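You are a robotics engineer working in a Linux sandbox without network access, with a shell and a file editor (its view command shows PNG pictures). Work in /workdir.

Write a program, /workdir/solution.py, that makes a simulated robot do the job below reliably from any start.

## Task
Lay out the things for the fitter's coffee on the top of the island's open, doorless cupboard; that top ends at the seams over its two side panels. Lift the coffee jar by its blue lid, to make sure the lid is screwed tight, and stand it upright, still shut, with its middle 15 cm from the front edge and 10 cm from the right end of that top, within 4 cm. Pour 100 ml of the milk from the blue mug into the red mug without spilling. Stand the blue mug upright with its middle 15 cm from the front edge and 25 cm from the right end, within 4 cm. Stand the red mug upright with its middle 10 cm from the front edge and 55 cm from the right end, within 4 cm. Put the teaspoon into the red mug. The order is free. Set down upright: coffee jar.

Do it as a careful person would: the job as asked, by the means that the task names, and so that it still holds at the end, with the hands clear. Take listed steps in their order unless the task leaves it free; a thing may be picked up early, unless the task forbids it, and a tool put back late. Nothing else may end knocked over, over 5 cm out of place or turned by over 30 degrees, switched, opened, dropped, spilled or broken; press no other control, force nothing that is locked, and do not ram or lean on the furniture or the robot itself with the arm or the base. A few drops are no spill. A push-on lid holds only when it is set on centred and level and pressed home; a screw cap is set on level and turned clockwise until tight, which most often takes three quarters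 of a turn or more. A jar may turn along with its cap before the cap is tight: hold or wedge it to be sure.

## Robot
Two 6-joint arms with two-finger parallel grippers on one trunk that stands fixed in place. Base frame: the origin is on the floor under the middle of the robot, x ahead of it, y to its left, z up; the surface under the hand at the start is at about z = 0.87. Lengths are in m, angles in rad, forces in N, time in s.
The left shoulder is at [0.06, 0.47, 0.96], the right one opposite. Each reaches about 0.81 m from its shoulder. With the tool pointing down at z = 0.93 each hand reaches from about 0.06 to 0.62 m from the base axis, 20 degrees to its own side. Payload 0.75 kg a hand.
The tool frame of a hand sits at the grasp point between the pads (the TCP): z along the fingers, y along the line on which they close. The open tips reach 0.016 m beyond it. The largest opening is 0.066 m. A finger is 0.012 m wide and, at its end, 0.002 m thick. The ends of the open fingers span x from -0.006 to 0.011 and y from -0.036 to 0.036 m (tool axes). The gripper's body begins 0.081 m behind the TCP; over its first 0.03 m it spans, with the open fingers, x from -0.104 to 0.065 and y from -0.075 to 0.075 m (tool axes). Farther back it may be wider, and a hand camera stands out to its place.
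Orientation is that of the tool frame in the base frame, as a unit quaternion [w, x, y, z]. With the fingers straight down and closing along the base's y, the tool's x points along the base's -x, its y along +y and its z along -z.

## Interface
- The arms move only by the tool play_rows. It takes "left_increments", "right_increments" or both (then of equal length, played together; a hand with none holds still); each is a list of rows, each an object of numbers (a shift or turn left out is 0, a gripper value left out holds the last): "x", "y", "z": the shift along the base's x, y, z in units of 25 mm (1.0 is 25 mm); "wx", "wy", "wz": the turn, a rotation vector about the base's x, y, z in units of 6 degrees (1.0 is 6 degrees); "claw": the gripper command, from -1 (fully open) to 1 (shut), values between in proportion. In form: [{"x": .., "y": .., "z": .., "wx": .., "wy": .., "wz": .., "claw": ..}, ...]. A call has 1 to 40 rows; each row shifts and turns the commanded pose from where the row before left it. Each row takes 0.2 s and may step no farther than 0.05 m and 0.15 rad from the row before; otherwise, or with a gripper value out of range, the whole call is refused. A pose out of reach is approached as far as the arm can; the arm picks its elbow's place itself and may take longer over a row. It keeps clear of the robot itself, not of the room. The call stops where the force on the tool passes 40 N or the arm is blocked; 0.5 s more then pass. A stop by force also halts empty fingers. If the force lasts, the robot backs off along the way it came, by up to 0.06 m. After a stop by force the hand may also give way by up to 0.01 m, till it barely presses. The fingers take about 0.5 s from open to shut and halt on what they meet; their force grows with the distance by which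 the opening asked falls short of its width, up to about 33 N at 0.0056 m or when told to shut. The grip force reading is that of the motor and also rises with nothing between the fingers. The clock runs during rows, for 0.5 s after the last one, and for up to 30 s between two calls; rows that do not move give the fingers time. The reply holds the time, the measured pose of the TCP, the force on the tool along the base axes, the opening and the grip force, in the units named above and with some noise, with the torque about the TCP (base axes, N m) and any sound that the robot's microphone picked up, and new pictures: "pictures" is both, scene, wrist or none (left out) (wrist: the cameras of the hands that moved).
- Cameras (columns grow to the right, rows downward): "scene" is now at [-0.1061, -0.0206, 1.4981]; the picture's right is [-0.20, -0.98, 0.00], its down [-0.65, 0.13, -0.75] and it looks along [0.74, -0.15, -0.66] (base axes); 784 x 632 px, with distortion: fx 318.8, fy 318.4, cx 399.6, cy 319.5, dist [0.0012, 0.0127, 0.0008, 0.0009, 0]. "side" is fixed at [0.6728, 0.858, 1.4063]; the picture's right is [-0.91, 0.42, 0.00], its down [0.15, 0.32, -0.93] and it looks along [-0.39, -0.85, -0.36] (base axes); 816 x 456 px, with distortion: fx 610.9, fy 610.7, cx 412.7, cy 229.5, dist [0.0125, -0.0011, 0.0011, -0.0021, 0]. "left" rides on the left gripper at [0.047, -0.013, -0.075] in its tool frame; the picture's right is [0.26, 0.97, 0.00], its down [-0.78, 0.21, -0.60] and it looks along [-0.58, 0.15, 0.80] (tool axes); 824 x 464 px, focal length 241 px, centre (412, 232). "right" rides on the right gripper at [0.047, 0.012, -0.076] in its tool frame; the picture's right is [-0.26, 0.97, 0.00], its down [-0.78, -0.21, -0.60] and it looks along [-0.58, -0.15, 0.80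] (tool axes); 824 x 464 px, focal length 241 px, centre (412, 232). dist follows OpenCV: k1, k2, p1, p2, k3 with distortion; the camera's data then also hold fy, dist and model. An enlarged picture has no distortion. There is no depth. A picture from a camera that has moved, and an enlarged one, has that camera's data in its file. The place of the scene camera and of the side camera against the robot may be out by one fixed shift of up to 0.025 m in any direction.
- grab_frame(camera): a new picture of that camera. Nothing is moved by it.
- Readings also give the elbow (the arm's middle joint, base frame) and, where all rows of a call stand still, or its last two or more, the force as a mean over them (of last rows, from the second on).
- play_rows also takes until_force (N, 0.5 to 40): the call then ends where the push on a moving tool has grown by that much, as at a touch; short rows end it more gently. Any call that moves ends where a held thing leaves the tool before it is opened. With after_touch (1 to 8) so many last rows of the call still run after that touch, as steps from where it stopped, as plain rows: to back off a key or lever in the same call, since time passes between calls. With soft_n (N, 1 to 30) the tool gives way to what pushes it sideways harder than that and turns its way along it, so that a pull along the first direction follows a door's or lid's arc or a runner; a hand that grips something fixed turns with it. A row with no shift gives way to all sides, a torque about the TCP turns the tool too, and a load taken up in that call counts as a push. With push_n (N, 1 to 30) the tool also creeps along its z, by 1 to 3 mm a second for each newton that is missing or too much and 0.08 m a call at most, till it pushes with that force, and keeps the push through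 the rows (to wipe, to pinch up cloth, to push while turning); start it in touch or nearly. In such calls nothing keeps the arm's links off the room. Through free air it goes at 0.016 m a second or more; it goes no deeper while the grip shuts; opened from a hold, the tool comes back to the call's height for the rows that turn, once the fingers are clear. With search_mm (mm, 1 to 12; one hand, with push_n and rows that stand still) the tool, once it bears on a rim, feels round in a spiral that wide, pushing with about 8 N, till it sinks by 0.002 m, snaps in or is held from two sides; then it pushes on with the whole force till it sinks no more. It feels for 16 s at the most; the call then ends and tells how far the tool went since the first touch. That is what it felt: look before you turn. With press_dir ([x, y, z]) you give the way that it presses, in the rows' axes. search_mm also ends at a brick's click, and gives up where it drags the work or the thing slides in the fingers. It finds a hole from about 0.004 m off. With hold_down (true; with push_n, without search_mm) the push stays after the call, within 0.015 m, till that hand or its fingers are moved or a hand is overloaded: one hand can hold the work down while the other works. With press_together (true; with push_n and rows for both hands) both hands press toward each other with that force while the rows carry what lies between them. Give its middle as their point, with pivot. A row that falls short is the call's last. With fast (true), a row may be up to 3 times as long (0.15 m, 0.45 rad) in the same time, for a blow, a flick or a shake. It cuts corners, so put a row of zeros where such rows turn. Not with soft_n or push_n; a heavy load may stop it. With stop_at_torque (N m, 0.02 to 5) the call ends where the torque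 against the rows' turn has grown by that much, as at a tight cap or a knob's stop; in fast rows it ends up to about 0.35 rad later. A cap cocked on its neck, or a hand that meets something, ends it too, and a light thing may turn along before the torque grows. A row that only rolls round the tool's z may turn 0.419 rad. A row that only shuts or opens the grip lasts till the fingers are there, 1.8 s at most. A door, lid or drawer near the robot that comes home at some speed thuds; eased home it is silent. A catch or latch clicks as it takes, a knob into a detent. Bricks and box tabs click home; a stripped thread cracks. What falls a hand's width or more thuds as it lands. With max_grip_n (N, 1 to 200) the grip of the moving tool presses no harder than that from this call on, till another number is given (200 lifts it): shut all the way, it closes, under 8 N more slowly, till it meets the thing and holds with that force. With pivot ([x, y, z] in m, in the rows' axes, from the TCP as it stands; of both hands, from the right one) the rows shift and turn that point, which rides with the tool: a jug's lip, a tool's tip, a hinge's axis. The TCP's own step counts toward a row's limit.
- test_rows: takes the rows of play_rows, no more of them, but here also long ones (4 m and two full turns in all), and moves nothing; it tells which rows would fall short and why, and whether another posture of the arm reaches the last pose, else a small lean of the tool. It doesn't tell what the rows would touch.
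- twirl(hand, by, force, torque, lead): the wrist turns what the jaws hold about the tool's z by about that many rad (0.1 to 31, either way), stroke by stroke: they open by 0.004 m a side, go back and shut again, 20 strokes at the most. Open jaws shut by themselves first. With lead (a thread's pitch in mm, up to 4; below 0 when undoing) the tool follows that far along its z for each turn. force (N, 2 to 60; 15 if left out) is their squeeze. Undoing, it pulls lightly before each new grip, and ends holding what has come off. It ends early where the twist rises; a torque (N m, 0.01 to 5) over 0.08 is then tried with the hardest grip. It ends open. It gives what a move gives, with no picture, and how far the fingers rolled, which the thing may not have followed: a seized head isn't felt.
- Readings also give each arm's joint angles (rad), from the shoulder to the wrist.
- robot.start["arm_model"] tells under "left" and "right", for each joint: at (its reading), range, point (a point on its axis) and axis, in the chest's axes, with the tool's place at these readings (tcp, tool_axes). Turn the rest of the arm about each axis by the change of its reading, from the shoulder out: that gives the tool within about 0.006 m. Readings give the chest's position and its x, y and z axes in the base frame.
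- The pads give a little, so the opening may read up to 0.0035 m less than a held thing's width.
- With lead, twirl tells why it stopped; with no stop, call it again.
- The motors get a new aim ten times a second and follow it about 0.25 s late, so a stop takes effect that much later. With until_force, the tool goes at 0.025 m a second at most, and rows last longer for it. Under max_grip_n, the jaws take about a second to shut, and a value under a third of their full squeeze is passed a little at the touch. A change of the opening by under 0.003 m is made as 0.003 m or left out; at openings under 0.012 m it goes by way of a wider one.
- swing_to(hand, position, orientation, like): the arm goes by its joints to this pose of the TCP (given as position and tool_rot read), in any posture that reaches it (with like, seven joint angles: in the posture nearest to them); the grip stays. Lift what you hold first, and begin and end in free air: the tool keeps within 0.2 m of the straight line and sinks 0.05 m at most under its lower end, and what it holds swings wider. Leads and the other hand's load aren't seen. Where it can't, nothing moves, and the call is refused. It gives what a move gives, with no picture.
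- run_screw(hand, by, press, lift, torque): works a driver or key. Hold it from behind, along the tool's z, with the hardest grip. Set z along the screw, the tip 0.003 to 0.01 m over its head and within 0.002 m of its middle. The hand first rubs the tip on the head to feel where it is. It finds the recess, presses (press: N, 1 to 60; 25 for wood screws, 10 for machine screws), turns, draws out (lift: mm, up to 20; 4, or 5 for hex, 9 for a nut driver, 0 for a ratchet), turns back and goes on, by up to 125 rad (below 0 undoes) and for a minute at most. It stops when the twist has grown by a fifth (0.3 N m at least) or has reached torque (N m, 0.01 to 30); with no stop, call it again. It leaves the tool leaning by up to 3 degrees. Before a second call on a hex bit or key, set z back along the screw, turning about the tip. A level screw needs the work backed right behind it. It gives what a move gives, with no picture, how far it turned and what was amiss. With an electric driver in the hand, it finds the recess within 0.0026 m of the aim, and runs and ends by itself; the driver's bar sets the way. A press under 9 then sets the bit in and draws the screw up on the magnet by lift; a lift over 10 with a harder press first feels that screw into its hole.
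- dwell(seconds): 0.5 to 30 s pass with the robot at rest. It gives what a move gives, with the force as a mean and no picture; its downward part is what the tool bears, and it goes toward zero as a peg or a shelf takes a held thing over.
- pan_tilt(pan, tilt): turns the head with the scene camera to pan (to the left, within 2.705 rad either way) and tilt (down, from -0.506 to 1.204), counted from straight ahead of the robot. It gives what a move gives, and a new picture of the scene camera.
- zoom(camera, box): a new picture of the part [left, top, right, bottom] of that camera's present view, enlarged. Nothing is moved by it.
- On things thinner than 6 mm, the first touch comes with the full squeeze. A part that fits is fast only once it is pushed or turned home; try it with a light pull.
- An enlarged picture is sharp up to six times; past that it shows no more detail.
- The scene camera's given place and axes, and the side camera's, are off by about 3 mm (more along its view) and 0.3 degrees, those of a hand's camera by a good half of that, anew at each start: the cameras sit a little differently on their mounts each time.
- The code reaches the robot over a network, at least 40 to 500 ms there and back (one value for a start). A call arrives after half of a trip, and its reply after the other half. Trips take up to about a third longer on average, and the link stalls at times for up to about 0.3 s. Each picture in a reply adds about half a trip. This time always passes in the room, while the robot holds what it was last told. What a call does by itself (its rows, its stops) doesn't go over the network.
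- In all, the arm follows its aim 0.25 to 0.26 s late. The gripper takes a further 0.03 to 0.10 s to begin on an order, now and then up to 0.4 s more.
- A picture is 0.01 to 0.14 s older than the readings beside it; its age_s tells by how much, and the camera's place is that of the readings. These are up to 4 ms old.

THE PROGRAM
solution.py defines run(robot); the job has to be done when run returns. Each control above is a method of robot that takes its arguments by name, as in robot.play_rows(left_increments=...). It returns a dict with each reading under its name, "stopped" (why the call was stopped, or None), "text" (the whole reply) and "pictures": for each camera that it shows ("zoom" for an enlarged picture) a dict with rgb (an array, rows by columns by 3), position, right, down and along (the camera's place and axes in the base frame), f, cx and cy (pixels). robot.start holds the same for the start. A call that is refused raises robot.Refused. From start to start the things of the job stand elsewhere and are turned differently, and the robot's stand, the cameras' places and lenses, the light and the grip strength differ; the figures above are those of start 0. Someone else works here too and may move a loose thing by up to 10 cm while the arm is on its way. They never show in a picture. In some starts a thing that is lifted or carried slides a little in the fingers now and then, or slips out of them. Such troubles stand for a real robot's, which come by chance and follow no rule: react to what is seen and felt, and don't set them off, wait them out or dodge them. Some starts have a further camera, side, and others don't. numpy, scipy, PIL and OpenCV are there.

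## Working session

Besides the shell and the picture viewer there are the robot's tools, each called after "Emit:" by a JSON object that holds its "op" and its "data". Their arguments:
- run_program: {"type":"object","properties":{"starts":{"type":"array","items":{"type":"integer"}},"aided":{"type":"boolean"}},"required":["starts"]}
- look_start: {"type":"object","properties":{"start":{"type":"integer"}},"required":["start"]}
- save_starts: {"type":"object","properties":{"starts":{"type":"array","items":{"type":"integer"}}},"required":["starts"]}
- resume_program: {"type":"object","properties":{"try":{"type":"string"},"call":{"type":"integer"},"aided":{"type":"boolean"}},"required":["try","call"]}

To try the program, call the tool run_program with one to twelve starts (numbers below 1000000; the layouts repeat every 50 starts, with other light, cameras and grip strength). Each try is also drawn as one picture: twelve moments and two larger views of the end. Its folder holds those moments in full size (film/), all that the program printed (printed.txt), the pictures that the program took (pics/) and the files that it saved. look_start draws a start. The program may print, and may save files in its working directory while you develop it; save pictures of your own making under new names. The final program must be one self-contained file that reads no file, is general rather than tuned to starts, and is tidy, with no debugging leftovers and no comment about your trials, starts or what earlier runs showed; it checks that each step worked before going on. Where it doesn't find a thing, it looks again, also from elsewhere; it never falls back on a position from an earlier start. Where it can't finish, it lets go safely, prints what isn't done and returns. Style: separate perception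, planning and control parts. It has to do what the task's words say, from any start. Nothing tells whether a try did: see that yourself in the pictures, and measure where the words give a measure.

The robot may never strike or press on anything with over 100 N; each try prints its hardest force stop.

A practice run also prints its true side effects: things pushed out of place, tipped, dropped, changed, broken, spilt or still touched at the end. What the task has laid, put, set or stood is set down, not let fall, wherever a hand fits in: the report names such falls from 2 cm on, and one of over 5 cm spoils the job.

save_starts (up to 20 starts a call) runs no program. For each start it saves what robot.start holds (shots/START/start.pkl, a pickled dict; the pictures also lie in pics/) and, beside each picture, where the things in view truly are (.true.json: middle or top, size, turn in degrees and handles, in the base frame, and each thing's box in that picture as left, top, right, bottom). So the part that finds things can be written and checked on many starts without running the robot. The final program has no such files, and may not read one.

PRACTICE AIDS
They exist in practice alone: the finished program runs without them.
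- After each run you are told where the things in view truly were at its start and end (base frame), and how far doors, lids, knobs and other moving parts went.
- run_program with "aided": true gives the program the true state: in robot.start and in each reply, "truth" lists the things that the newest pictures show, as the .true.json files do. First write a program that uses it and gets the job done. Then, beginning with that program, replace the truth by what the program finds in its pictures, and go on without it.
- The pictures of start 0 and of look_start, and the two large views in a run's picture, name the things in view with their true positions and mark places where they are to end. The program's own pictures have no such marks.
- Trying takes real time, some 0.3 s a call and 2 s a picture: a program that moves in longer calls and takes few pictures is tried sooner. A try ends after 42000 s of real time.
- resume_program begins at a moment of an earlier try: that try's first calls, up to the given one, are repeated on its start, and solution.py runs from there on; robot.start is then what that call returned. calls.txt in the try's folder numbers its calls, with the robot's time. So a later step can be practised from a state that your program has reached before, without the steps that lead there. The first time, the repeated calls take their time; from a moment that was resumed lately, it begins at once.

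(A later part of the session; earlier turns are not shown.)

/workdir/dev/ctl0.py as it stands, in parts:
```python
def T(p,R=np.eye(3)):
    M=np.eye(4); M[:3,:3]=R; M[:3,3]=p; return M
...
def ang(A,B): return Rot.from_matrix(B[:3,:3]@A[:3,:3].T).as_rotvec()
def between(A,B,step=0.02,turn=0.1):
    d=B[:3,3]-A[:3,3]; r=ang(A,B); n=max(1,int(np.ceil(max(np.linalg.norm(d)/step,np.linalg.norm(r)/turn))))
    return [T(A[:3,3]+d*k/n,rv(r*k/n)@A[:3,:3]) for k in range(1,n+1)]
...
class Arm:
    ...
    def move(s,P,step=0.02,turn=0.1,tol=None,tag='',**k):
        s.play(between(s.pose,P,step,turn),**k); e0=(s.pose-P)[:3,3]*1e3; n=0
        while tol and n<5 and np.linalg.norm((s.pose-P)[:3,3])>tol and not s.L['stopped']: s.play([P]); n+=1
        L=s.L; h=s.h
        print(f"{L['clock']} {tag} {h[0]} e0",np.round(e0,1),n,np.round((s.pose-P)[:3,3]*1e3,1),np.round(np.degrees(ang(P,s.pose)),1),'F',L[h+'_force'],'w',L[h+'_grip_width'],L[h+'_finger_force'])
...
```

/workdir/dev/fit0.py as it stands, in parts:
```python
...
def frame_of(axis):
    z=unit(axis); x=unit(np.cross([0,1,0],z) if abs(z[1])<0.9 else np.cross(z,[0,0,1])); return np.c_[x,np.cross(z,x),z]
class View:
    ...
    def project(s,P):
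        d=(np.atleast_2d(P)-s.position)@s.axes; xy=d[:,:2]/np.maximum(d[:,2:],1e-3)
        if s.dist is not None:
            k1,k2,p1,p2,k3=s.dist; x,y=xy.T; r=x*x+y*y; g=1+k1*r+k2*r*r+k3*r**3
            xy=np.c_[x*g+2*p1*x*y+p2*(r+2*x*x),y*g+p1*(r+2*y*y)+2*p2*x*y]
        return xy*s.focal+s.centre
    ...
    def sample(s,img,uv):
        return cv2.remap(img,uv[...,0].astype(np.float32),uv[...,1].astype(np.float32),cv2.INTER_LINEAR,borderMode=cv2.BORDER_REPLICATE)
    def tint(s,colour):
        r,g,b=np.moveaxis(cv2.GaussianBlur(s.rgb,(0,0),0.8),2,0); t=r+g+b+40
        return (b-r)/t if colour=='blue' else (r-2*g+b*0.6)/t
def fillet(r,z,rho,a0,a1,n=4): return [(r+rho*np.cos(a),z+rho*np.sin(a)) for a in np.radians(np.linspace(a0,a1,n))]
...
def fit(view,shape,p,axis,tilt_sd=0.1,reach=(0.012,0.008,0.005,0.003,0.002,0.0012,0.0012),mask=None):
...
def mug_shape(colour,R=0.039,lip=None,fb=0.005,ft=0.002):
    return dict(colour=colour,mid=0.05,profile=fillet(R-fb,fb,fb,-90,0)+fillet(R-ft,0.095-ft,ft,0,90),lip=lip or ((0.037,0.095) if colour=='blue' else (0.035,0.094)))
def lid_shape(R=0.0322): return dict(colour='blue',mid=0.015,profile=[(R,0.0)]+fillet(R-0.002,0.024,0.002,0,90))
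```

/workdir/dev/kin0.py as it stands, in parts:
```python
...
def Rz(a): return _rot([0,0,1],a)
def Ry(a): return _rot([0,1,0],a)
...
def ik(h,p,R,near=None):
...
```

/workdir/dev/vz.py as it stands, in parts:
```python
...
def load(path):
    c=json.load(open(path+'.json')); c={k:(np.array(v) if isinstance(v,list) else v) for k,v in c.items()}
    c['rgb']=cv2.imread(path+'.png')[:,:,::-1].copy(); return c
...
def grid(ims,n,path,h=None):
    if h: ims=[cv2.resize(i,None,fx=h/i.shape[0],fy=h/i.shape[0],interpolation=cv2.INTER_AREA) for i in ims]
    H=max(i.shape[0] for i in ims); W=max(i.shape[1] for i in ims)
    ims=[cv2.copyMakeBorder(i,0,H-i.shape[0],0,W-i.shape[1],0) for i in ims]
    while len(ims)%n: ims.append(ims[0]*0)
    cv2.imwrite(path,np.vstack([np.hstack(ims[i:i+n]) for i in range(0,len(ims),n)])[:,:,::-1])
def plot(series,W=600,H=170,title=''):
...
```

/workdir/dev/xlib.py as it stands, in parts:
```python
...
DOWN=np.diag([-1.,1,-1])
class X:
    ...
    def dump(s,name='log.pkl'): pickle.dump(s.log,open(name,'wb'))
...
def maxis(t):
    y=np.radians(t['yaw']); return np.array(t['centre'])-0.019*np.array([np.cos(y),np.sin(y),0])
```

View /workdir/v.png

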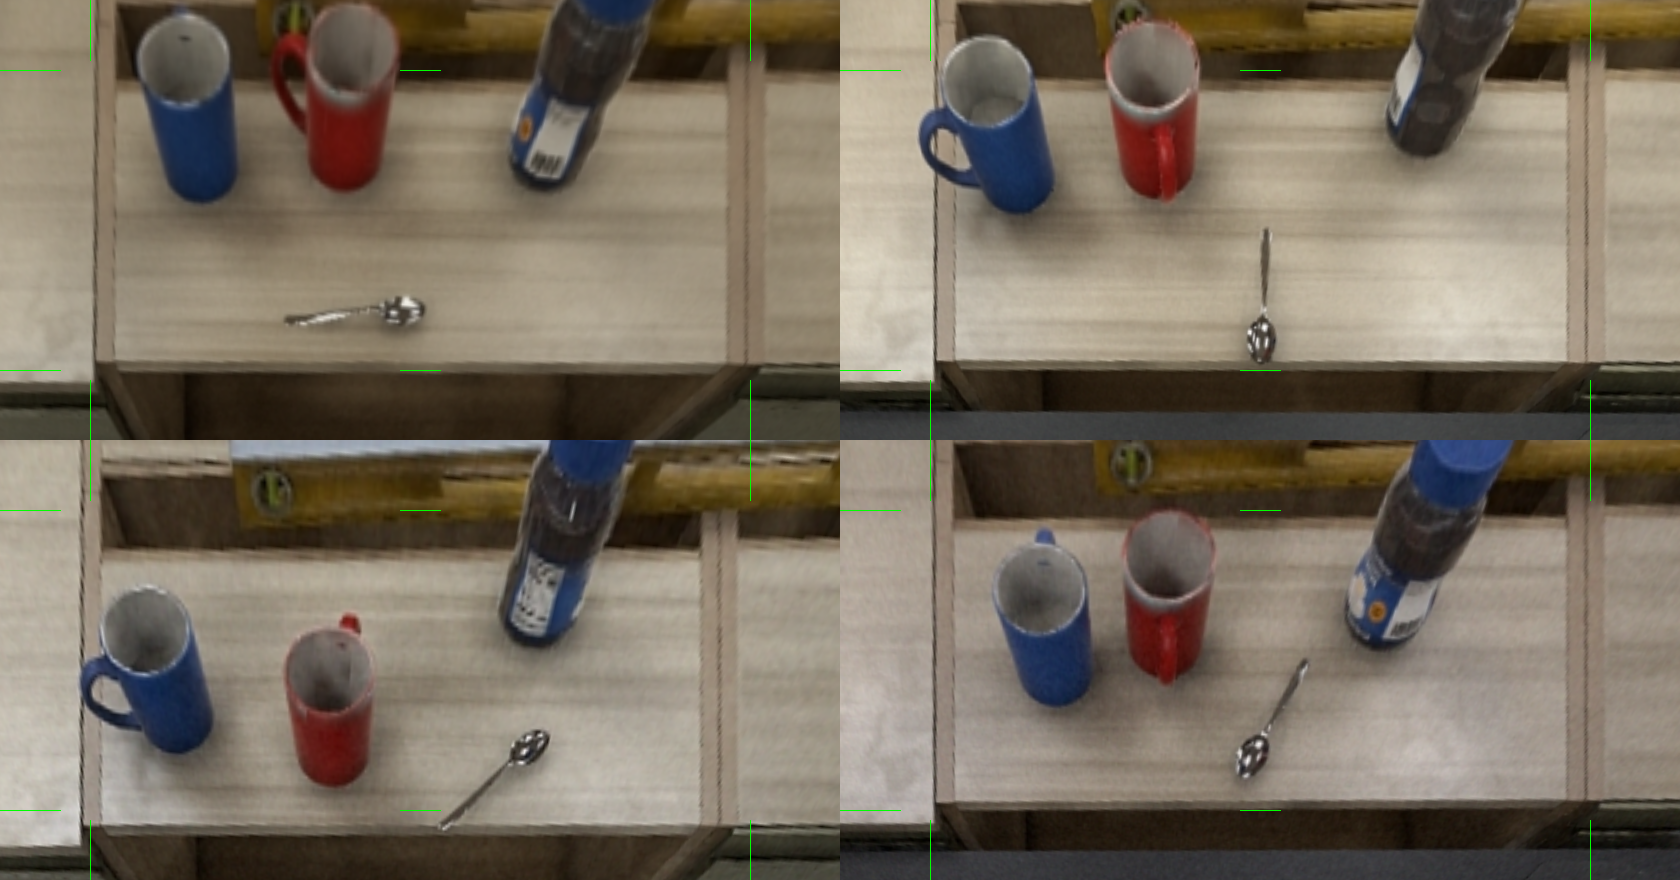

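```bash
cd /workdir
cat > dev/t.py <<'E'
exec(open('dev/vz.py').read())
ims=[]
for s in (0,5,7,9):
    D=pickle.load(open(f'runs/010_start{s}/data.pkl','rb'))
    for n in('blue','wblue1','wblue2','wred','wspoon'):
        i=D[n]['rgb']; h,w=i.shape[:2]; a=(w-h)//2; ims.append(i[:,max(a,0):max(a,0)+h])
grid(ims,5,'v.png',h=340)
E
python3 dev/t.py
```

```text
(no output)
```

View /workdir/v.png

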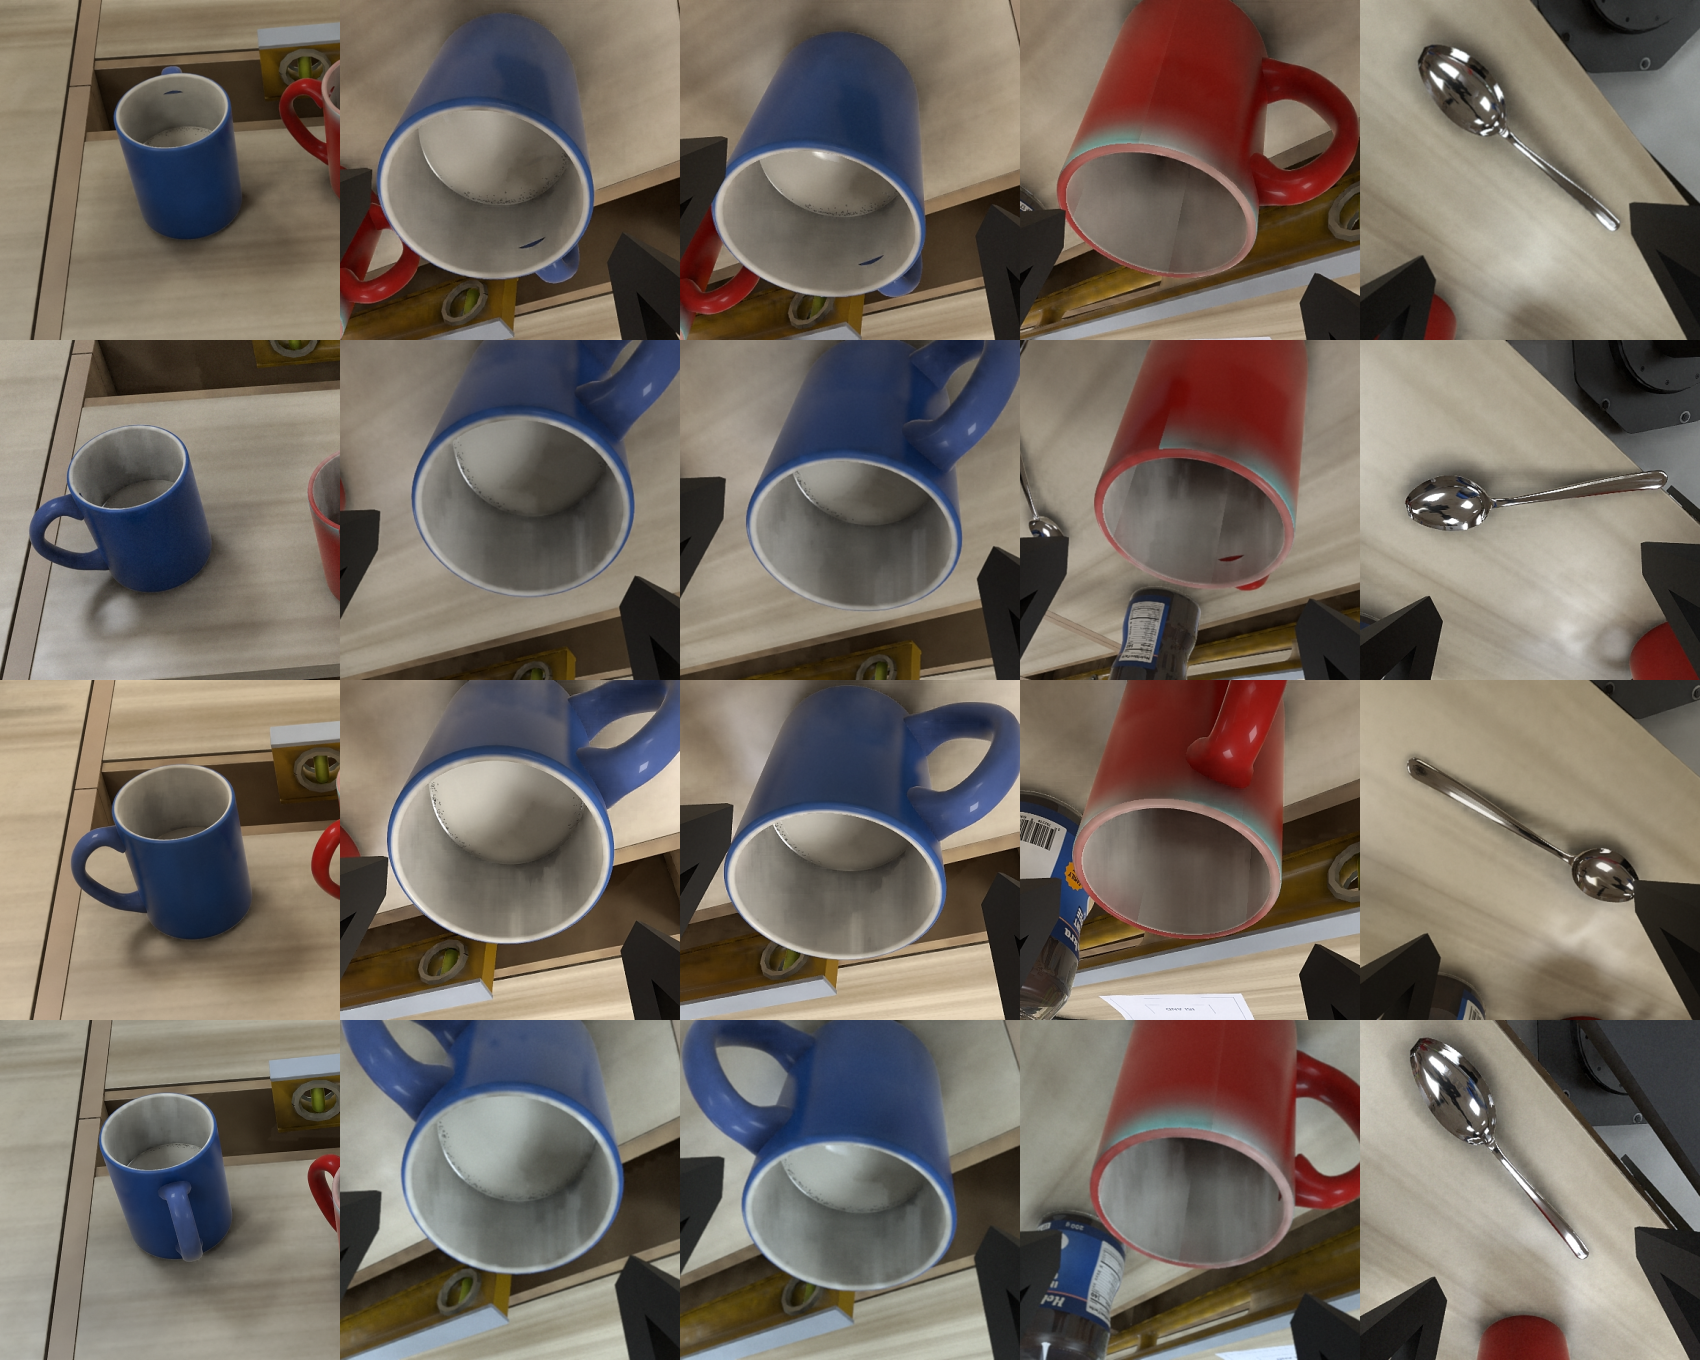

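```bash
cd /workdir; cat > dev/calib_shape.py <<'E'
exec(open('dev/xlib.py').read()); exec(open('dev/kin0.py').read()); exec(open('dev/fit0.py').read()); exec(open('dev/vz.py').read())
from scipy.optimize import minimize
SH={0:(13,-7,2),1:(17,-9,0),5:(0,16,7),6:(-16,-3,10),7:(-12,-14,11),9:(19,3,1),10:(18,-4,6)}
def wv(d):
    v=View.__new__(View); v.__dict__.update(d); v.rgb=v.rgb.astype(np.float32); return v
data={'blue':[],'red':[],'lid':[]}
for s in SH:
    D=pickle.load(open(f'runs/010_start{s}/data.pkl','rb')); tr=D['truth']
    blue,red=sorted([maxis(t)-[0,0,0.047] for t in tr['mugs']],key=lambda p:-p[1]); lid=np.array(tr['lid']['centre'])-[0,0,0.013]
    for n,k,p in (('blue','blue',blue),('red','red',red),('lid','lid',lid),('wblue1','blue',blue),('wblue2','blue',blue),('wred','red',red)):
        shp=lid_shape() if k=='lid' else mug_shape(k); w=n[0]=='w'
        v=wv(D[n]) if w else View(D[n])
        f=fit(v,shp,p+(0 if w else np.array(SH[s])*1e-3),[0,0,1],tilt_sd=0.01 if w else 0.001,reach=(0.015,0.01,0.006)); f=fit(v,shp,f['p'],f['axis'],tilt_sd=0.1)
        data[k].append((s,n,v,f,p)); print(s,n,np.round((f['p']-p)*1e3,1),np.round(np.degrees(f['axis'][:2]),1),round(f['good'],2))
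ims=[]
for k in data:
  for pre in (0,1):
    ser=[]
    for s,n,v,f,p in data[k]:
        if (n[0]=='w')!=pre: continue
        z=(f['Q']-f['p'])@f['axis']; ok=f['w']>0.3
        ser.append(((z*1e3+f['kind']*10)[ok],np.clip(f['e'][ok]*1e3,-1,1),1))
    if ser: ims.append(plot(ser,W=700,H=220,title=k+str(pre)))
grid(ims,2,'v.png'); pickle.dump(data,open('/tmp/cal.pkl','wb'))
E
python3 dev/calib_shape.py
```

```text
0 blue [12.6 -7.6  4.4] [-1.5  0.3] 0.68
0 red [11.  -5.7  4.9] [-1.2 -1.2] 0.74
0 lid [10.7 -8.1  1.5] [0.2 0.2] 0.98
0 wblue1 [  5.7 -14.2   8.1] [-4.4  3. ] 0.86
0 wblue2 [  5.2 -14.1   8.5] [-4.2  2.9] 0.75
0 wred [  4.7 -13.2  -5.6] [-4.4  0.4] 0.3
1 blue [17.  -7.3  1.3] [-0.9 -1.1] 0.76
1 red [14.3 -8.8  3.3] [-1.1 -0.9] 0.69
1 lid [16.1 -9.2 -1.3] [0.2 0.1] 0.99
1 wblue1 [0.1 3.8 3.2] [-1.1 -0.9] 0.7
1 wblue2 [1.3 1.9 1.8] [-1.3  0. ] 0.65
1 wred [ 0.5 -2.   0.5] [-0.2  1.6] 0.58
5 blue [-1.1 18.2  9.8] [-1.2 -1. ] 0.76
5 red [ 0.7 15.3  9.1] [-1.3  0.7] 0.64
5 lid [-1.  16.3  6.8] [0.3 0.3] 1.0
5 wblue1 [-1.6  7.6  3.2] [ 0.  -1.7] 0.64
5 wblue2 [1.7 5.4 1.6] [-2.  -1.3] 0.55
5 wred [ 5.9  1.8 -2. ] [-2.8 -0.8] 0.57
6 blue [-18.1  -3.1  15. ] [-1.8 -0.3] 0.71
6 red [-19.4  -2.   14.7] [-1.8 -0.3] 0.64
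6 lid [-19.6  -1.   12.4] [ 0.4 -0.2] 0.99
6 wblue1 [-8.3 -1.7  2.8] [2.7 3.5] 0.79
6 wblue2 [-6.1  0.2  1.9] [2.9 3.1] 0.7
6 wred [-8.  -0.3  0.1] [4.2 4.1] 0.56
7 blue [-13.9 -13.1  12.6] [-0.8 -1.2] 0.7
7 red [-14.1 -13.3  12.4] [-0.3 -1.5] 0.7
7 lid [-12.6 -15.3  10.9] [0.  0.2] 1.0
7 wblue1 [-4.3 -2.3  6.7] [0.2 1.1] 0.66
7 wblue2 [-0.8 -5.1  5.6] [-1.5  2.4] 0.54
7 wred [ 0.7 -5.7  5.5] [-3.1  3.3] 0.54
9 blue [17.3  2.5  1.4] [-1.7  0.4] 0.65
9 red [18.5  2.9  4.7] [-1.8  0.1] 0.66
9 lid [18.9  3.9  2.6] [0.1 0.1] 1.0
9 wblue1 [-2.7  0.8  2.4] [-0.1  1.1] 0.74
9 wblue2 [-1.9  1.   1.5] [0.2 1.2] 0.71
9 wred [ 0.6  0.5 -0.6] [-0.6  0.7] 0.53
10 blue [19.5 -4.6  8.3] [-1.8  0.4] 0.69
10 red [16.3 -6.5  7.1] [0.7 1.5] 0.66
10 lid [18.2 -4.2  5.2] [-0.2 -0.1] 1.0
10 wblue1 [ 0.4 -3.4  4.4] [-1.6  1.7] 0.84
10 wblue2 [ 0.1 -3.4  4.2] [-1.4  1.5] 0.82
10 wred [-2.  -5.3  3.8] [-0.8  2.1] 0.61
```

View /workdir/v.png

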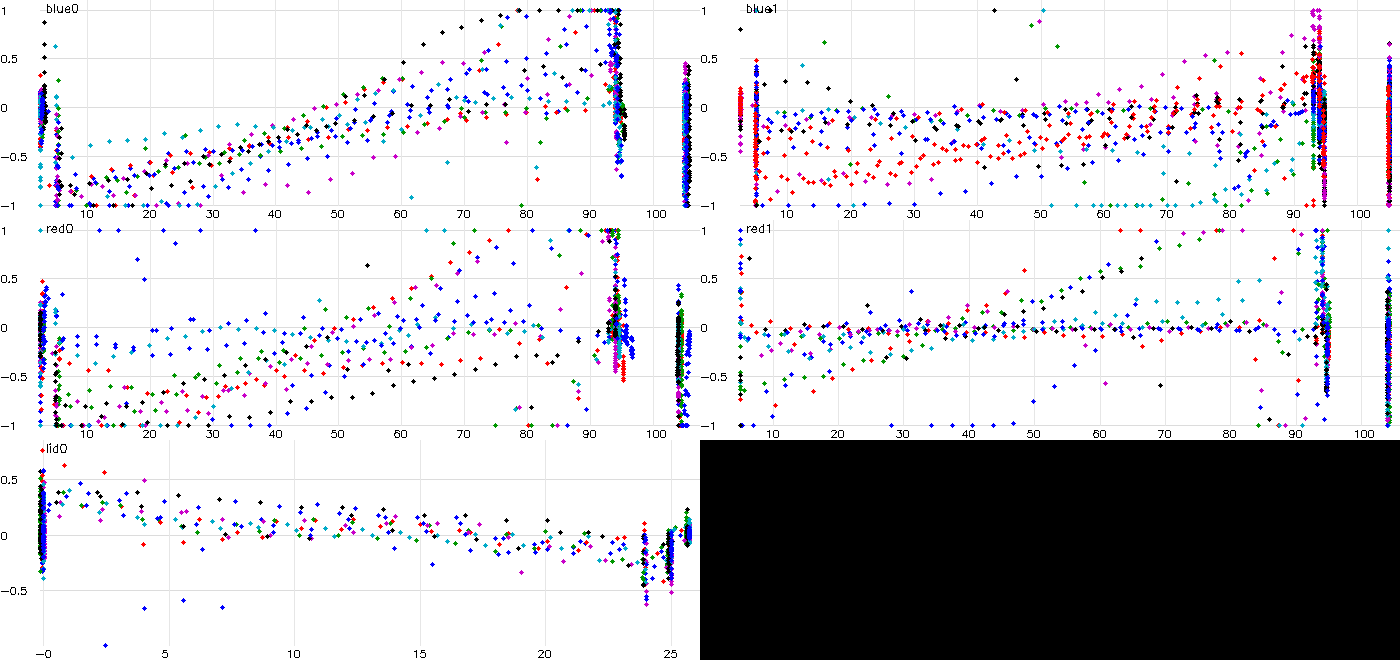

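```bash
cd /workdir; cat > dev/t.py <<'E'
exec(open('dev/xlib.py').read()); exec(open('dev/kin0.py').read()); exec(open('dev/fit0.py').read()); exec(open('dev/vz.py').read())
from scipy.optimize import minimize
data=pickle.load(open('/tmp/cal.pkl','rb'))
for k in data:
    for s,n,v,f,p in data[k]:
        t=v.tint('red' if k=='red' else 'blue'); v.tint=(lambda t:lambda c:t)(t)
def shape(k,x):
    x=np.array(x)*1e-3
    if k=='lid': return dict(colour='blue',mid=0.015,profile=[(x[0],0.0)]+fillet(x[1]-x[2],0.026-x[2],x[2],0,90))
    Rt,Rb,fb,ft,lr,lz=x
    return dict(colour=k,mid=0.05,profile=fillet(Rb-fb,fb,fb,-90,0)+fillet(Rt-ft,0.095-ft,ft,0,90),lip=(lr,lz))
def cost(x,k,upd=False):
    c=0
    for i,(s,n,v,f,p) in enumerate(data[k]):
        if n=='wred' and s==0: continue
        g=fit(v,shape(k,x),f['p'],f['axis'],reach=(0.004,0.003,0.002,0.0015) if upd else (0.002,0.0015))
        c+=np.mean(np.where(g['w']>0.2,1-1/(1+(g['e']/0.0003)**2),1))
        if n[0]!='w': c+=0.05*min(4,np.degrees(np.hypot(*g['axis'][:2]))**2)
        if upd: data[k][i]=(s,n,v,g,p)
    return c/len(data[k])
for k,x in (('blue',[39.5,38,5,2,37.3,95]),('red',[39.5,38,5,2,35.5,94]),('lid',[32.5,32.1,2])):
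    x=np.array(x,float)
    for rep in range(2):
        cost(x,k,True)
        r=minimize(cost,x,args=(k,),method='Nelder-Mead',options=dict(maxfev=130,initial_simplex=np.vstack([x,x+np.eye(len(x))*0.5]))); x=r.x
        print(k,x,r.fun,flush=True)
    cost(x,k,True)
    for s,n,v,f,p in data[k]: print(s,n,np.round((f['p']-p)*1e3,1),np.round(np.degrees(f['axis'][:2]),1),round(f['good'],2))
for k in data:
    for s,n,v,f,p in data[k]: del v.tint
pickle.dump(data,open('/tmp/cal2.pkl','wb'))
E
time python3 dev/t.py
```

```text
blue [39.5404 37.4969  5.4906  1.9319 37.9349 94.6578] 0.26523901043223497
blue [39.6516 37.6375  5.1767  2.0254 38.0098 94.6026] 0.2660195209833968
0 blue [ 8.8 -7.9  5.6] [0.3 0.2] 0.95
0 wblue1 [  4.9 -13.    6.8] [-3.2  1.7] 0.94
0 wblue2 [  4.  -12.7   8. ] [-3.3  1.6] 0.88
1 blue [13.6 -8.8  2.7] [0.4 0. ] 0.95
1 wblue1 [-1.   2.7  1.8] [ 0.4 -0.7] 0.8
1 wblue2 [-0.5  2.2  1.5] [ 0.3 -0.3] 0.85
5 blue [-3.8 16.9 10.3] [0.3 0. ] 0.97
5 wblue1 [0.3 6.9 0.8] [-0.  -2.1] 0.78
5 wblue2 [-0.   5.8  0.2] [-0.3 -1.9] 0.75
6 blue [-19.8  -3.3  13.7] [0.  0.2] 0.97
6 wblue1 [-10.4  -0.3   1.7] [4.5 2.1] 0.81
6 wblue2 [-8.   1.2  1.1] [4.5 2. ] 0.79
7 blue [-17.4 -14.9  14. ] [0.3 0.2] 0.91
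7 wblue1 [-3.  -2.9  4.5] [0.4 0.9] 0.7
7 wblue2 [-2.3 -4.2  4.7] [-0.1  1.4] 0.78
9 blue [12.7  1.7  3.4] [0.2 0.4] 0.95
9 wblue1 [-1.9  1.6  0.6] [ 0.2 -0.1] 0.8
9 wblue2 [-1.7  2.5  0.4] [ 0.8 -0.2] 0.79
10 blue [16.5 -4.8  8.6] [0.  0.4] 0.94
10 wblue1 [-1.2 -2.2  3.1] [-0.   0.3] 0.83
10 wblue2 [-1.2 -2.3  3.3] [-0.   0.3] 0.88
red [39.5581 37.603   5.2524  2.0794 36.023  93.9295] 0.3065041514731967
red [39.5661 37.6282  5.3218  2.0536 36.0093 93.9941] 0.30747152292170526
0 red [ 7.6 -6.6  6.1] [ 0.1 -0.1] 0.85
0 wred [  4.7 -13.2  -5.6] [-4.4  0.4] 0.3
1 red [11.2 -9.7  4. ] [0.2 0.1] 0.91
1 wred [-1.1  0.6  1.1] [-0.  0.] 0.7
5 red [-2.7 15.4 10.6] [0.2 0.3] 0.88
5 wred [ 4.   4.  -1.4] [-1.5 -1.8] 0.75
6 red [-21.6  -2.1  14.1] [0.  0.1] 0.89
6 wred [-10.1   2.3   0.6] [5.1 2.3] 0.67
7 red [-18.5 -14.5  14.9] [ 0.2 -0. ] 0.86
7 wred [-2.6 -3.   5.8] [-0.4  1.1] 0.71
9 red [16.   3.   4.6] [-0.1  0.4] 0.82
9 wred [-1.5  2.6 -0.4] [ 0.9 -0.3] 0.63
10 red [13.6 -5.   9.2] [0.1 0.4] 0.84
10 wred [-3.3 -2.7  4.1] [-0.5  0.4] 0.73
lid [32.5765 32.072   2.521 ] 0.09872778309989669
lid [32.6621 32.1207  2.3987] 0.09801510242712584
0 lid [12.3 -8.7  0.6] [0.1 0.1] 0.98
1 lid [17.6 -9.7 -2. ] [0.1 0.1] 1.0
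5 lid [ 1.5 15.5  5.3] [-0.   0.3] 1.0
6 lid [-17.1  -2.2  10.5] [ 0.  -0.1] 1.0
7 lid [-10.2 -15.8   9.5] [-0.2  0.2] 1.0
9 lid [20.4  3.2  1.7] [0.  0.2] 1.0
10 lid [20.6 -5.4  3.8] [-0.4  0.1] 1.0
real	0m42.652s
user	0m42.354s
sys	0m0.496s
```

```bash
cd /workdir; cat > dev/t.py <<'E'
exec(open('dev/xlib.py').read()); exec(open('dev/kin0.py').read()); exec(open('dev/fit0.py').read()); exec(open('dev/vz.py').read())
D=pickle.load(open(f'runs/010_start0/data.pkl','rb')); print(D['truth'])
data=pickle.load(open('/tmp/cal2.pkl','rb'))
ims=[];ser=[]
for s,n,v,f,p in data['blue']:
    F=frame_of(f['axis']); c=(v.position-f['p'])@F; a0=math.atan2(-c[1],-c[0]); A=a0+np.radians(np.arange(-100,101,1.)); Z=np.arange(0.075,0.02,-0.00025)
    aa,zz=np.meshgrid(A,Z); r=0.0340+0.002*zz/0.095; Pl=np.stack([r*np.cos(aa),r*np.sin(aa),zz],-1)
    t=(0.095-zz)/(c[2]-zz); vis=np.linalg.norm(Pl[...,:2]+(c[:2]-Pl[...,:2])*t[...,None],axis=-1)<0.0348
    uv=v.project(Pl.reshape(-1,3)@F.T+f['p']).reshape(*aa.shape,2); im=v.sample(v.rgb,uv); g=np.log(im.mean(2)+5)
    d=ndimage.gaussian_filter1d(g,2,axis=0,order=1); vis=ndimage.minimum_filter1d(vis,9,axis=0)
    pr=(np.clip(d,-0.02,0.02)*vis).sum(1)/(vis.sum(1)+20); print(s,n,round(Z[np.argmax(pr)]*1e3,1),np.round(pr.max()*1e3,1),np.round(np.sort(pr[abs(Z-Z[np.argmax(pr)])>0.003])[-1]*1e3,1))
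    im=np.clip((im-im[vis].mean())*3+128,0,255)*vis[...,None]; im=im.astype(np.uint8); im[np.argmax(pr),:15]=(0,255,0); ims.append(im)
grid(ims,6,'v.png',h=280)
E
time python3 dev/t.py
```

```text
{'coffee jar': {'name': 'coffee jar', 'centre': [0.467, -0.248, 0.951], 'size': [0.08, 0.08, 0.163], 'yaw': 162.0, 'tilt': 0, 'foot_top_z': [0.87, 1.033]}, 'teaspoon': {'name': 'teaspoon', 'centre': [0.305, -0.058, 0.877], 'size': [0.14, 0.029, 0.014], 'yaw': -88.0, 'tilt': 0, 'foot_top_z': [0.87, 0.884], 'handles': [[0.304, -0.039, 0.876]]}, 'lid': {'name': 'lid', 'centre': [0.467, -0.248, 1.023], 'size': [0.066, 0.065, 0.026], 'yaw': 162.0, 'tilt': 0, 'foot_top_z': [1.01, 1.036]}, 'mugs': [{'name': 'mug', 'centre': [0.473, 0.096, 0.917], 'size': [0.116, 0.078, 0.095], 'yaw': 5.0, 'tilt': 0, 'foot_top_z': [0.87, 0.965], 'handles': [[0.526, 0.101, 0.925]]}, {'name': 'mug', 'centre': [0.473, -0.031, 0.917], 'size': [0.116, 0.078, 0.095], 'yaw': 69.0, 'tilt': 0, 'foot_top_z': [0.87, 0.965], 'handles': [[0.493, 0.019, 0.925]]}]}
0 blue 47.0 16.0 9.6
0 wblue1 47.0 16.4 5.9
0 wblue2 47.0 17.0 7.2
1 blue 47.7 16.0 5.5
1 wblue1 47.7 14.6 7.8
1 wblue2 47.5 16.1 8.4
5 blue 41.5 15.3 9.7
5 wblue1 42.2 12.6 8.4
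5 wblue2 41.7 15.5 10.7
6 blue 43.2 16.8 5.9
6 wblue1 43.2 15.4 5.7
6 wblue2 43.7 17.2 6.0
7 blue 42.0 14.0 6.7
7 wblue1 42.7 10.5 8.4
7 wblue2 41.7 16.7 9.9
9 blue 49.0 15.8 11.0
9 wblue1 48.0 11.8 7.6
9 wblue2 48.7 15.0 8.7
10 blue 42.5 14.5 10.0
10 wblue1 42.2 12.9 7.8
10 wblue2 42.5 16.3 10.0
real	0m0.577s
user	0m0.588s
sys	0m0.186s
```

View /workdir/v.png

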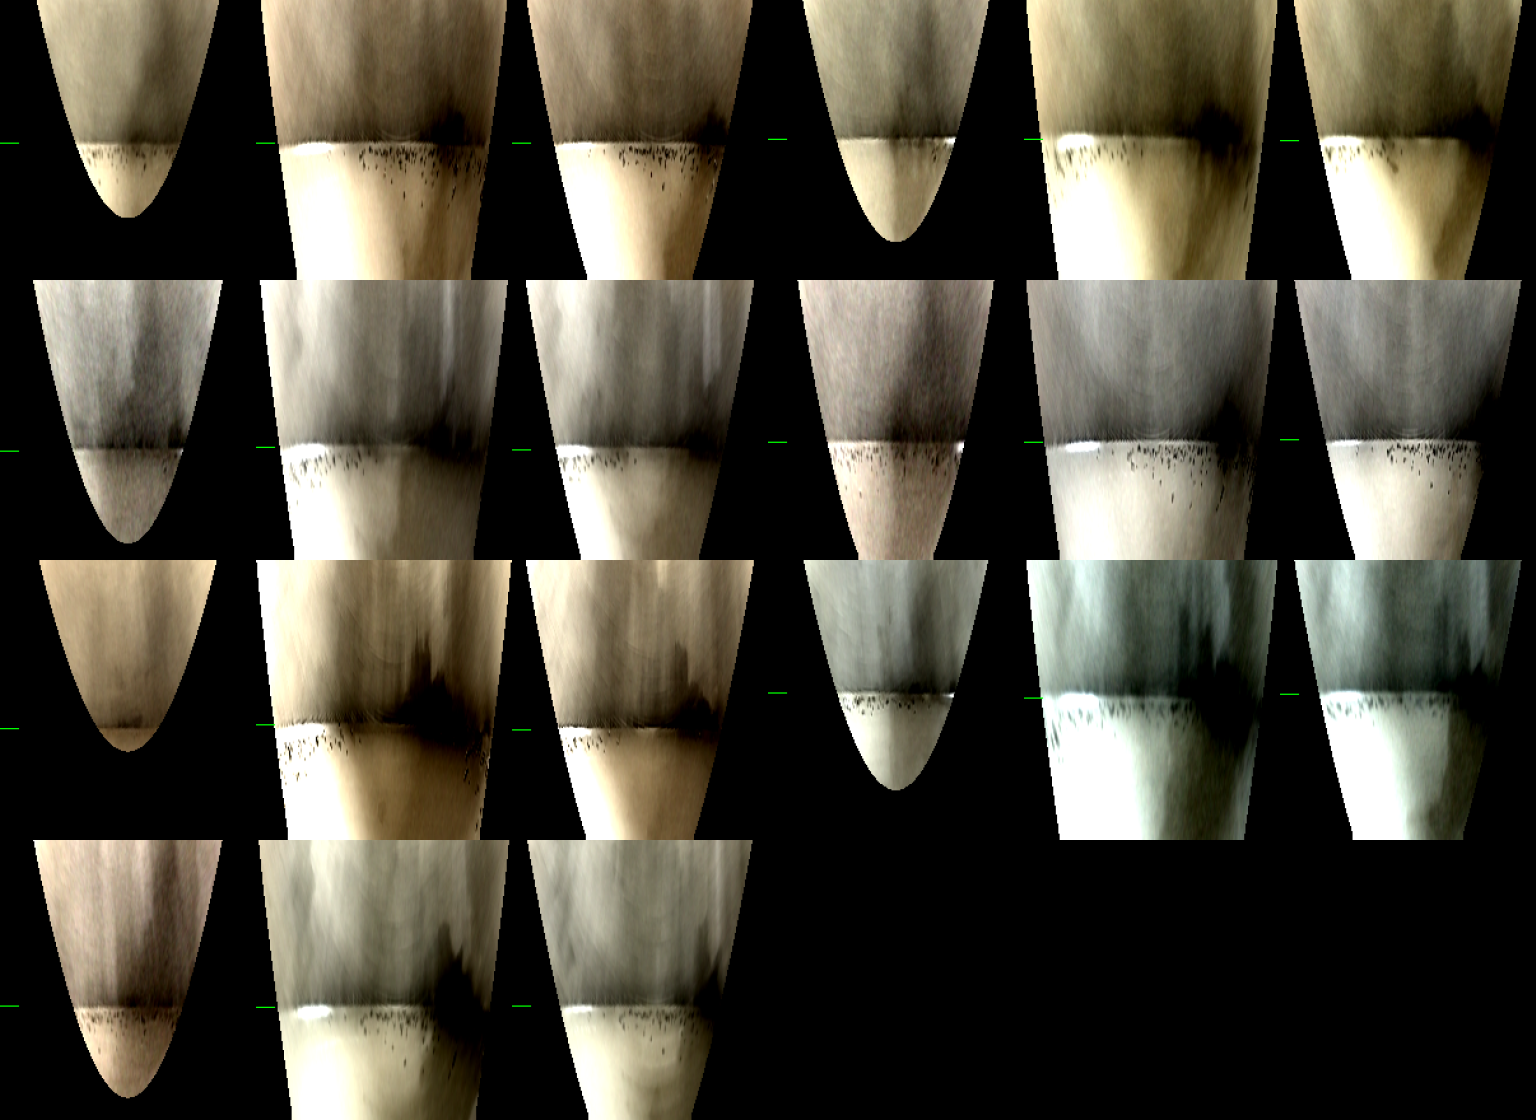

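```bash
cd /workdir
cat > dev/e9.py <<'E'
def run(robot):
    A=Arm(robot,'right'); A.move(T([0.3,-0.3,1.12],DOWN),step=0.04)
    def test(P):
        W=[A.pose]+between(A.pose,P,0.04,0.14)
        rows=[dict(zip(('x','y','z','wx','wy','wz'),map(float,np.r_[(b[:3,3]-a[:3,3])/0.025,ang(a,b)/np.radians(6)]))) for a,b in zip(W,W[1:])]
        r=robot.test_rows(right_increments=rows); return r,len(rows)
    r,n=test(T([0.05,-0.1,0.93],DOWN)); print(n,{k:v for k,v in r.items()})
    for x in (0.22,0.2,0.18,0.16,0.14):
        for yaw in (0,90,-90,150):
            r,n=test(T([x,-0.15,0.89],Rz(np.radians(yaw))@DOWN)); print(x,yaw,n,r['text'][:110])
    for p in ([0.30,0.095,1.0],[0.30,0.195,1.0],[0.40,0.18,1.0],[0.28,0.2,1.09],[0.25,0.1,1.0],[0.2,0.1,1.0]):
        az=math.atan2(p[1]+0.47,p[0]-0.06); P=T(p,Rz(az)@Ry(-1.2)@DOWN); r,n=test(P); print(p,n,ik('right',P[:3,3],P[:3,:3]),r['text'][:140])
    P=robot.pan_tilt(pan=-0.6,tilt=1.2)
E
cat dev/xlib.py dev/kin0.py dev/fit0.py dev/ctl0.py dev/e9.py > solution.py
```

```text
(no output)
```

Emit:
{"op": "run_program", "data": {"starts": [1], "aided": true}}

```text
start 1: the program ran to its end; ended at 6 s after 29 calls; force stops 0; side effects: none; picture: runs/011_start1/film.png
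truly, at the start (base frame, m): coffee jar middle [0.451, -0.236, 0.951], turned 97.0 degrees; island open cupboard top top [0.35, -0.075, 0.87], turned -90.0 degrees; mug middle [0.387, 0.186, 0.917], turned 111.0 degrees; mug middle [0.391, 0.026, 0.917], turned -169.0 degrees; teaspoon middle [0.273, -0.077, 0.877], turned 177.0 degrees; lid middle [0.451, -0.236, 1.023], turned 97.0 degrees; battery two release catch middle [0.492, 0.391, 0.908], turned to -0.0 degrees (shut 0.0, open 12.0)
truly, at the end (base frame, m): coffee jar middle [0.451, -0.236, 0.951], turned 97.0 degrees; island open cupboard top top [0.35, -0.075, 0.87], turned -90.0 degrees; mug middle [0.387, 0.186, 0.917], turned 111.0 degrees; mug middle [0.391, 0.026, 0.917], turned -169.0 degrees; teaspoon middle [0.273, -0.077, 0.877], turned 177.0 degrees; lid middle [0.451, -0.236, 1.023], turned 97.0 degrees; long spirit level middle [0.549, -0.511, 0.898], turned 92.0 degrees; battery two release catch middle [0.492, 0.391, 0.908], turned to -0.0 degrees (shut 0.0, open 12.0)
truly, parts that move: battery two release catch turns from 0 (shut) to 12 (open) degrees: -0 at the start, -0 to -0 on the way, -0 at the end
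 'size': [0.116, 0.078, 0.095], 'yaw': -169.0, 'tilt': 0, 'foot_top_z': [0.87, 0.965], 'handles': [[0.339, 0.015, 0.925]]}, {'name': 'teaspoon', 'centre': [0.273, -0.077, 0.877], 'size': [0.14, 0.029, 0.014], 'yaw': 177.0, 'tilt': 0, 'foot_top_z': [0.87, 0.884], 'handles': [[0.292, -0.078, 0.876]]}, {'name': 'lid', 'centre': [0.451, -0.236, 1.023], 'size': [0.066, 0.065, 0.026], 'yaw': 97.0, 'tilt': 0, 'foot_top_z': [1.01, 1.036]}, {'name': 'long spirit level', 'centre': [0.549, -0.511, 0.898], 'size': [1.2, 0.022, 0.058], 'yaw': 92.0, 'tilt': 0, 'foot_top_z': [0.869, 0.927]}, {'name': 'battery two release catch', 'centre': [0.492, 0.391, 0.908], 'handles': [[0.488, 0.388, 0.908]], 'moves': 'turns', 'axis': [-0.04, 0.0, -1.0], 'pivot': [0.503, 0.393, 0.907], 'now': -0.0, 'shut_open': [0.0, 12.0]}], 'pictures': {}}
0.22 0 8 every row is in reach
0.22 90 12 every row is in reach
0.22 -90 12 every row is in reach
0.22 150 19 every row is in reach
0.2 0 8 every row is in reach
0.2 90 12 every row is in reach
0.2 -90 12 every row is in reach
0.2 150 19 every row is in reach
0.18 0 8 every row is in reach
0.18 90 12 every row is in reach
0.18 -90 12 every row is in reach
0.18 150 19 every row is in reach
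0.16 0 8 every row is in reach
0.16 90 12 every row is in reach
0.16 -90 12 every row is in reach
0.16 150 19 every row is in reach
0.14 0 8 every row is in reach
0.14 90 12 every row is in reach
0.14 -90 12 every row is in reach
0.14 150 19 every row is in reach
[0.3, 0.095, 1.0] 12 [ 1.1691  0.372   1.7041 -3.1416  0.1344 -3.1416] right hand would fall short: row 11, 12 (row 11: the arm can't take that pose from this posture; short by 0.009 m and 0.035 rad; another pos
[0.3, 0.195, 1.0] 13 [ 1.2244  0.6688  1.1918  0.      0.0811 -0.    ] every row is in reach
[0.4, 0.18, 1.0] 13 [1.0889 0.7768 0.9934 0.     0.1714 0.    ] every row is in reach
[0.28, 0.2, 1.09] 13 [ 1.2535  0.6004  1.0076 -0.      0.3336  0.    ] right hand would fall short: row 13 (row 13: the arm would meet the other arm; short by 0.024 m and 0.087 rad; no clear posture reaches the 
[0.25, 0.1, 1.0] 13 [ 1.249   0.3349  1.7638 -3.1416  0.1572 -3.1416] right hand would fall short: row 12, 13 (row 12: the arm can't take that pose from this posture; short by 0.017 m and 0.07 rad; another post
[0.2, 0.1, 1.0] 13 [1.3299 0.296  1.8255 3.1416 0.1799 3.1416] right hand would fall short: row 12, 13 (row 12: the arm can't take that pose from this posture; short by 0.017 m and 0.07 rad; another post
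```

```bash
cd /workdir
cat > dev/t.py <<'E'
exec(open('dev/xlib.py').read()); exec(open('dev/kin0.py').read()); exec(open('dev/fit0.py').read()); exec(open('dev/vz.py').read())
def wv(d):
    v=View.__new__(View); v.__dict__.update(d); v.rgb=v.rgb.astype(np.float32); return v
ims=[]
for s in (0,1,5,7,9,10):
    D=pickle.load(open(f'runs/010_start{s}/data.pkl','rb')); t=D['truth']['teaspoon']; v=wv(D['wspoon'])
    a,b=np.meshgrid(np.arange(-0.09,0.09,0.00025),np.arange(-0.03,0.03,0.00025)); P=np.stack([a,b,0*a],-1).reshape(-1,3)@Rz(np.radians(t['yaw'])).T+t['centre']
    im=v.sample(v.rgb,v.project(P).reshape(*a.shape,2)).astype(np.uint8); im[::40,::4]=(0,255,0); im[::4,::40]=(0,255,0); ims.append(im); print(s,t['yaw'],(v.position-t['centre'])@Rz(np.radians(t['yaw'])))
import glob
for s in range(20):
    for p in glob.glob(f'shots/{s}/pics/*side.png'):
        c=load(p[:-4]); t=[t for t in json.load(open(p[:-4]+'.true.json'))['things'] if t['name']=='teaspoon'] if isinstance(json.load(open(p[:-4]+'.true.json')),dict) else []
grid(ims,2,'v.png')
E
python3 dev/t.py
```

```text
0 -88.0 [ 0.0436 -0.0366  0.1783]
1 177.0 [0.0331 0.0456 0.1799]
5 -49.0 [-0.0031 -0.0505  0.1781]
7 92.0 [-0.0303  0.0486  0.1754]
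9 -99.0 [ 0.0486 -0.0309  0.1778]
10 68.0 [-0.0397  0.0346  0.1776]
```

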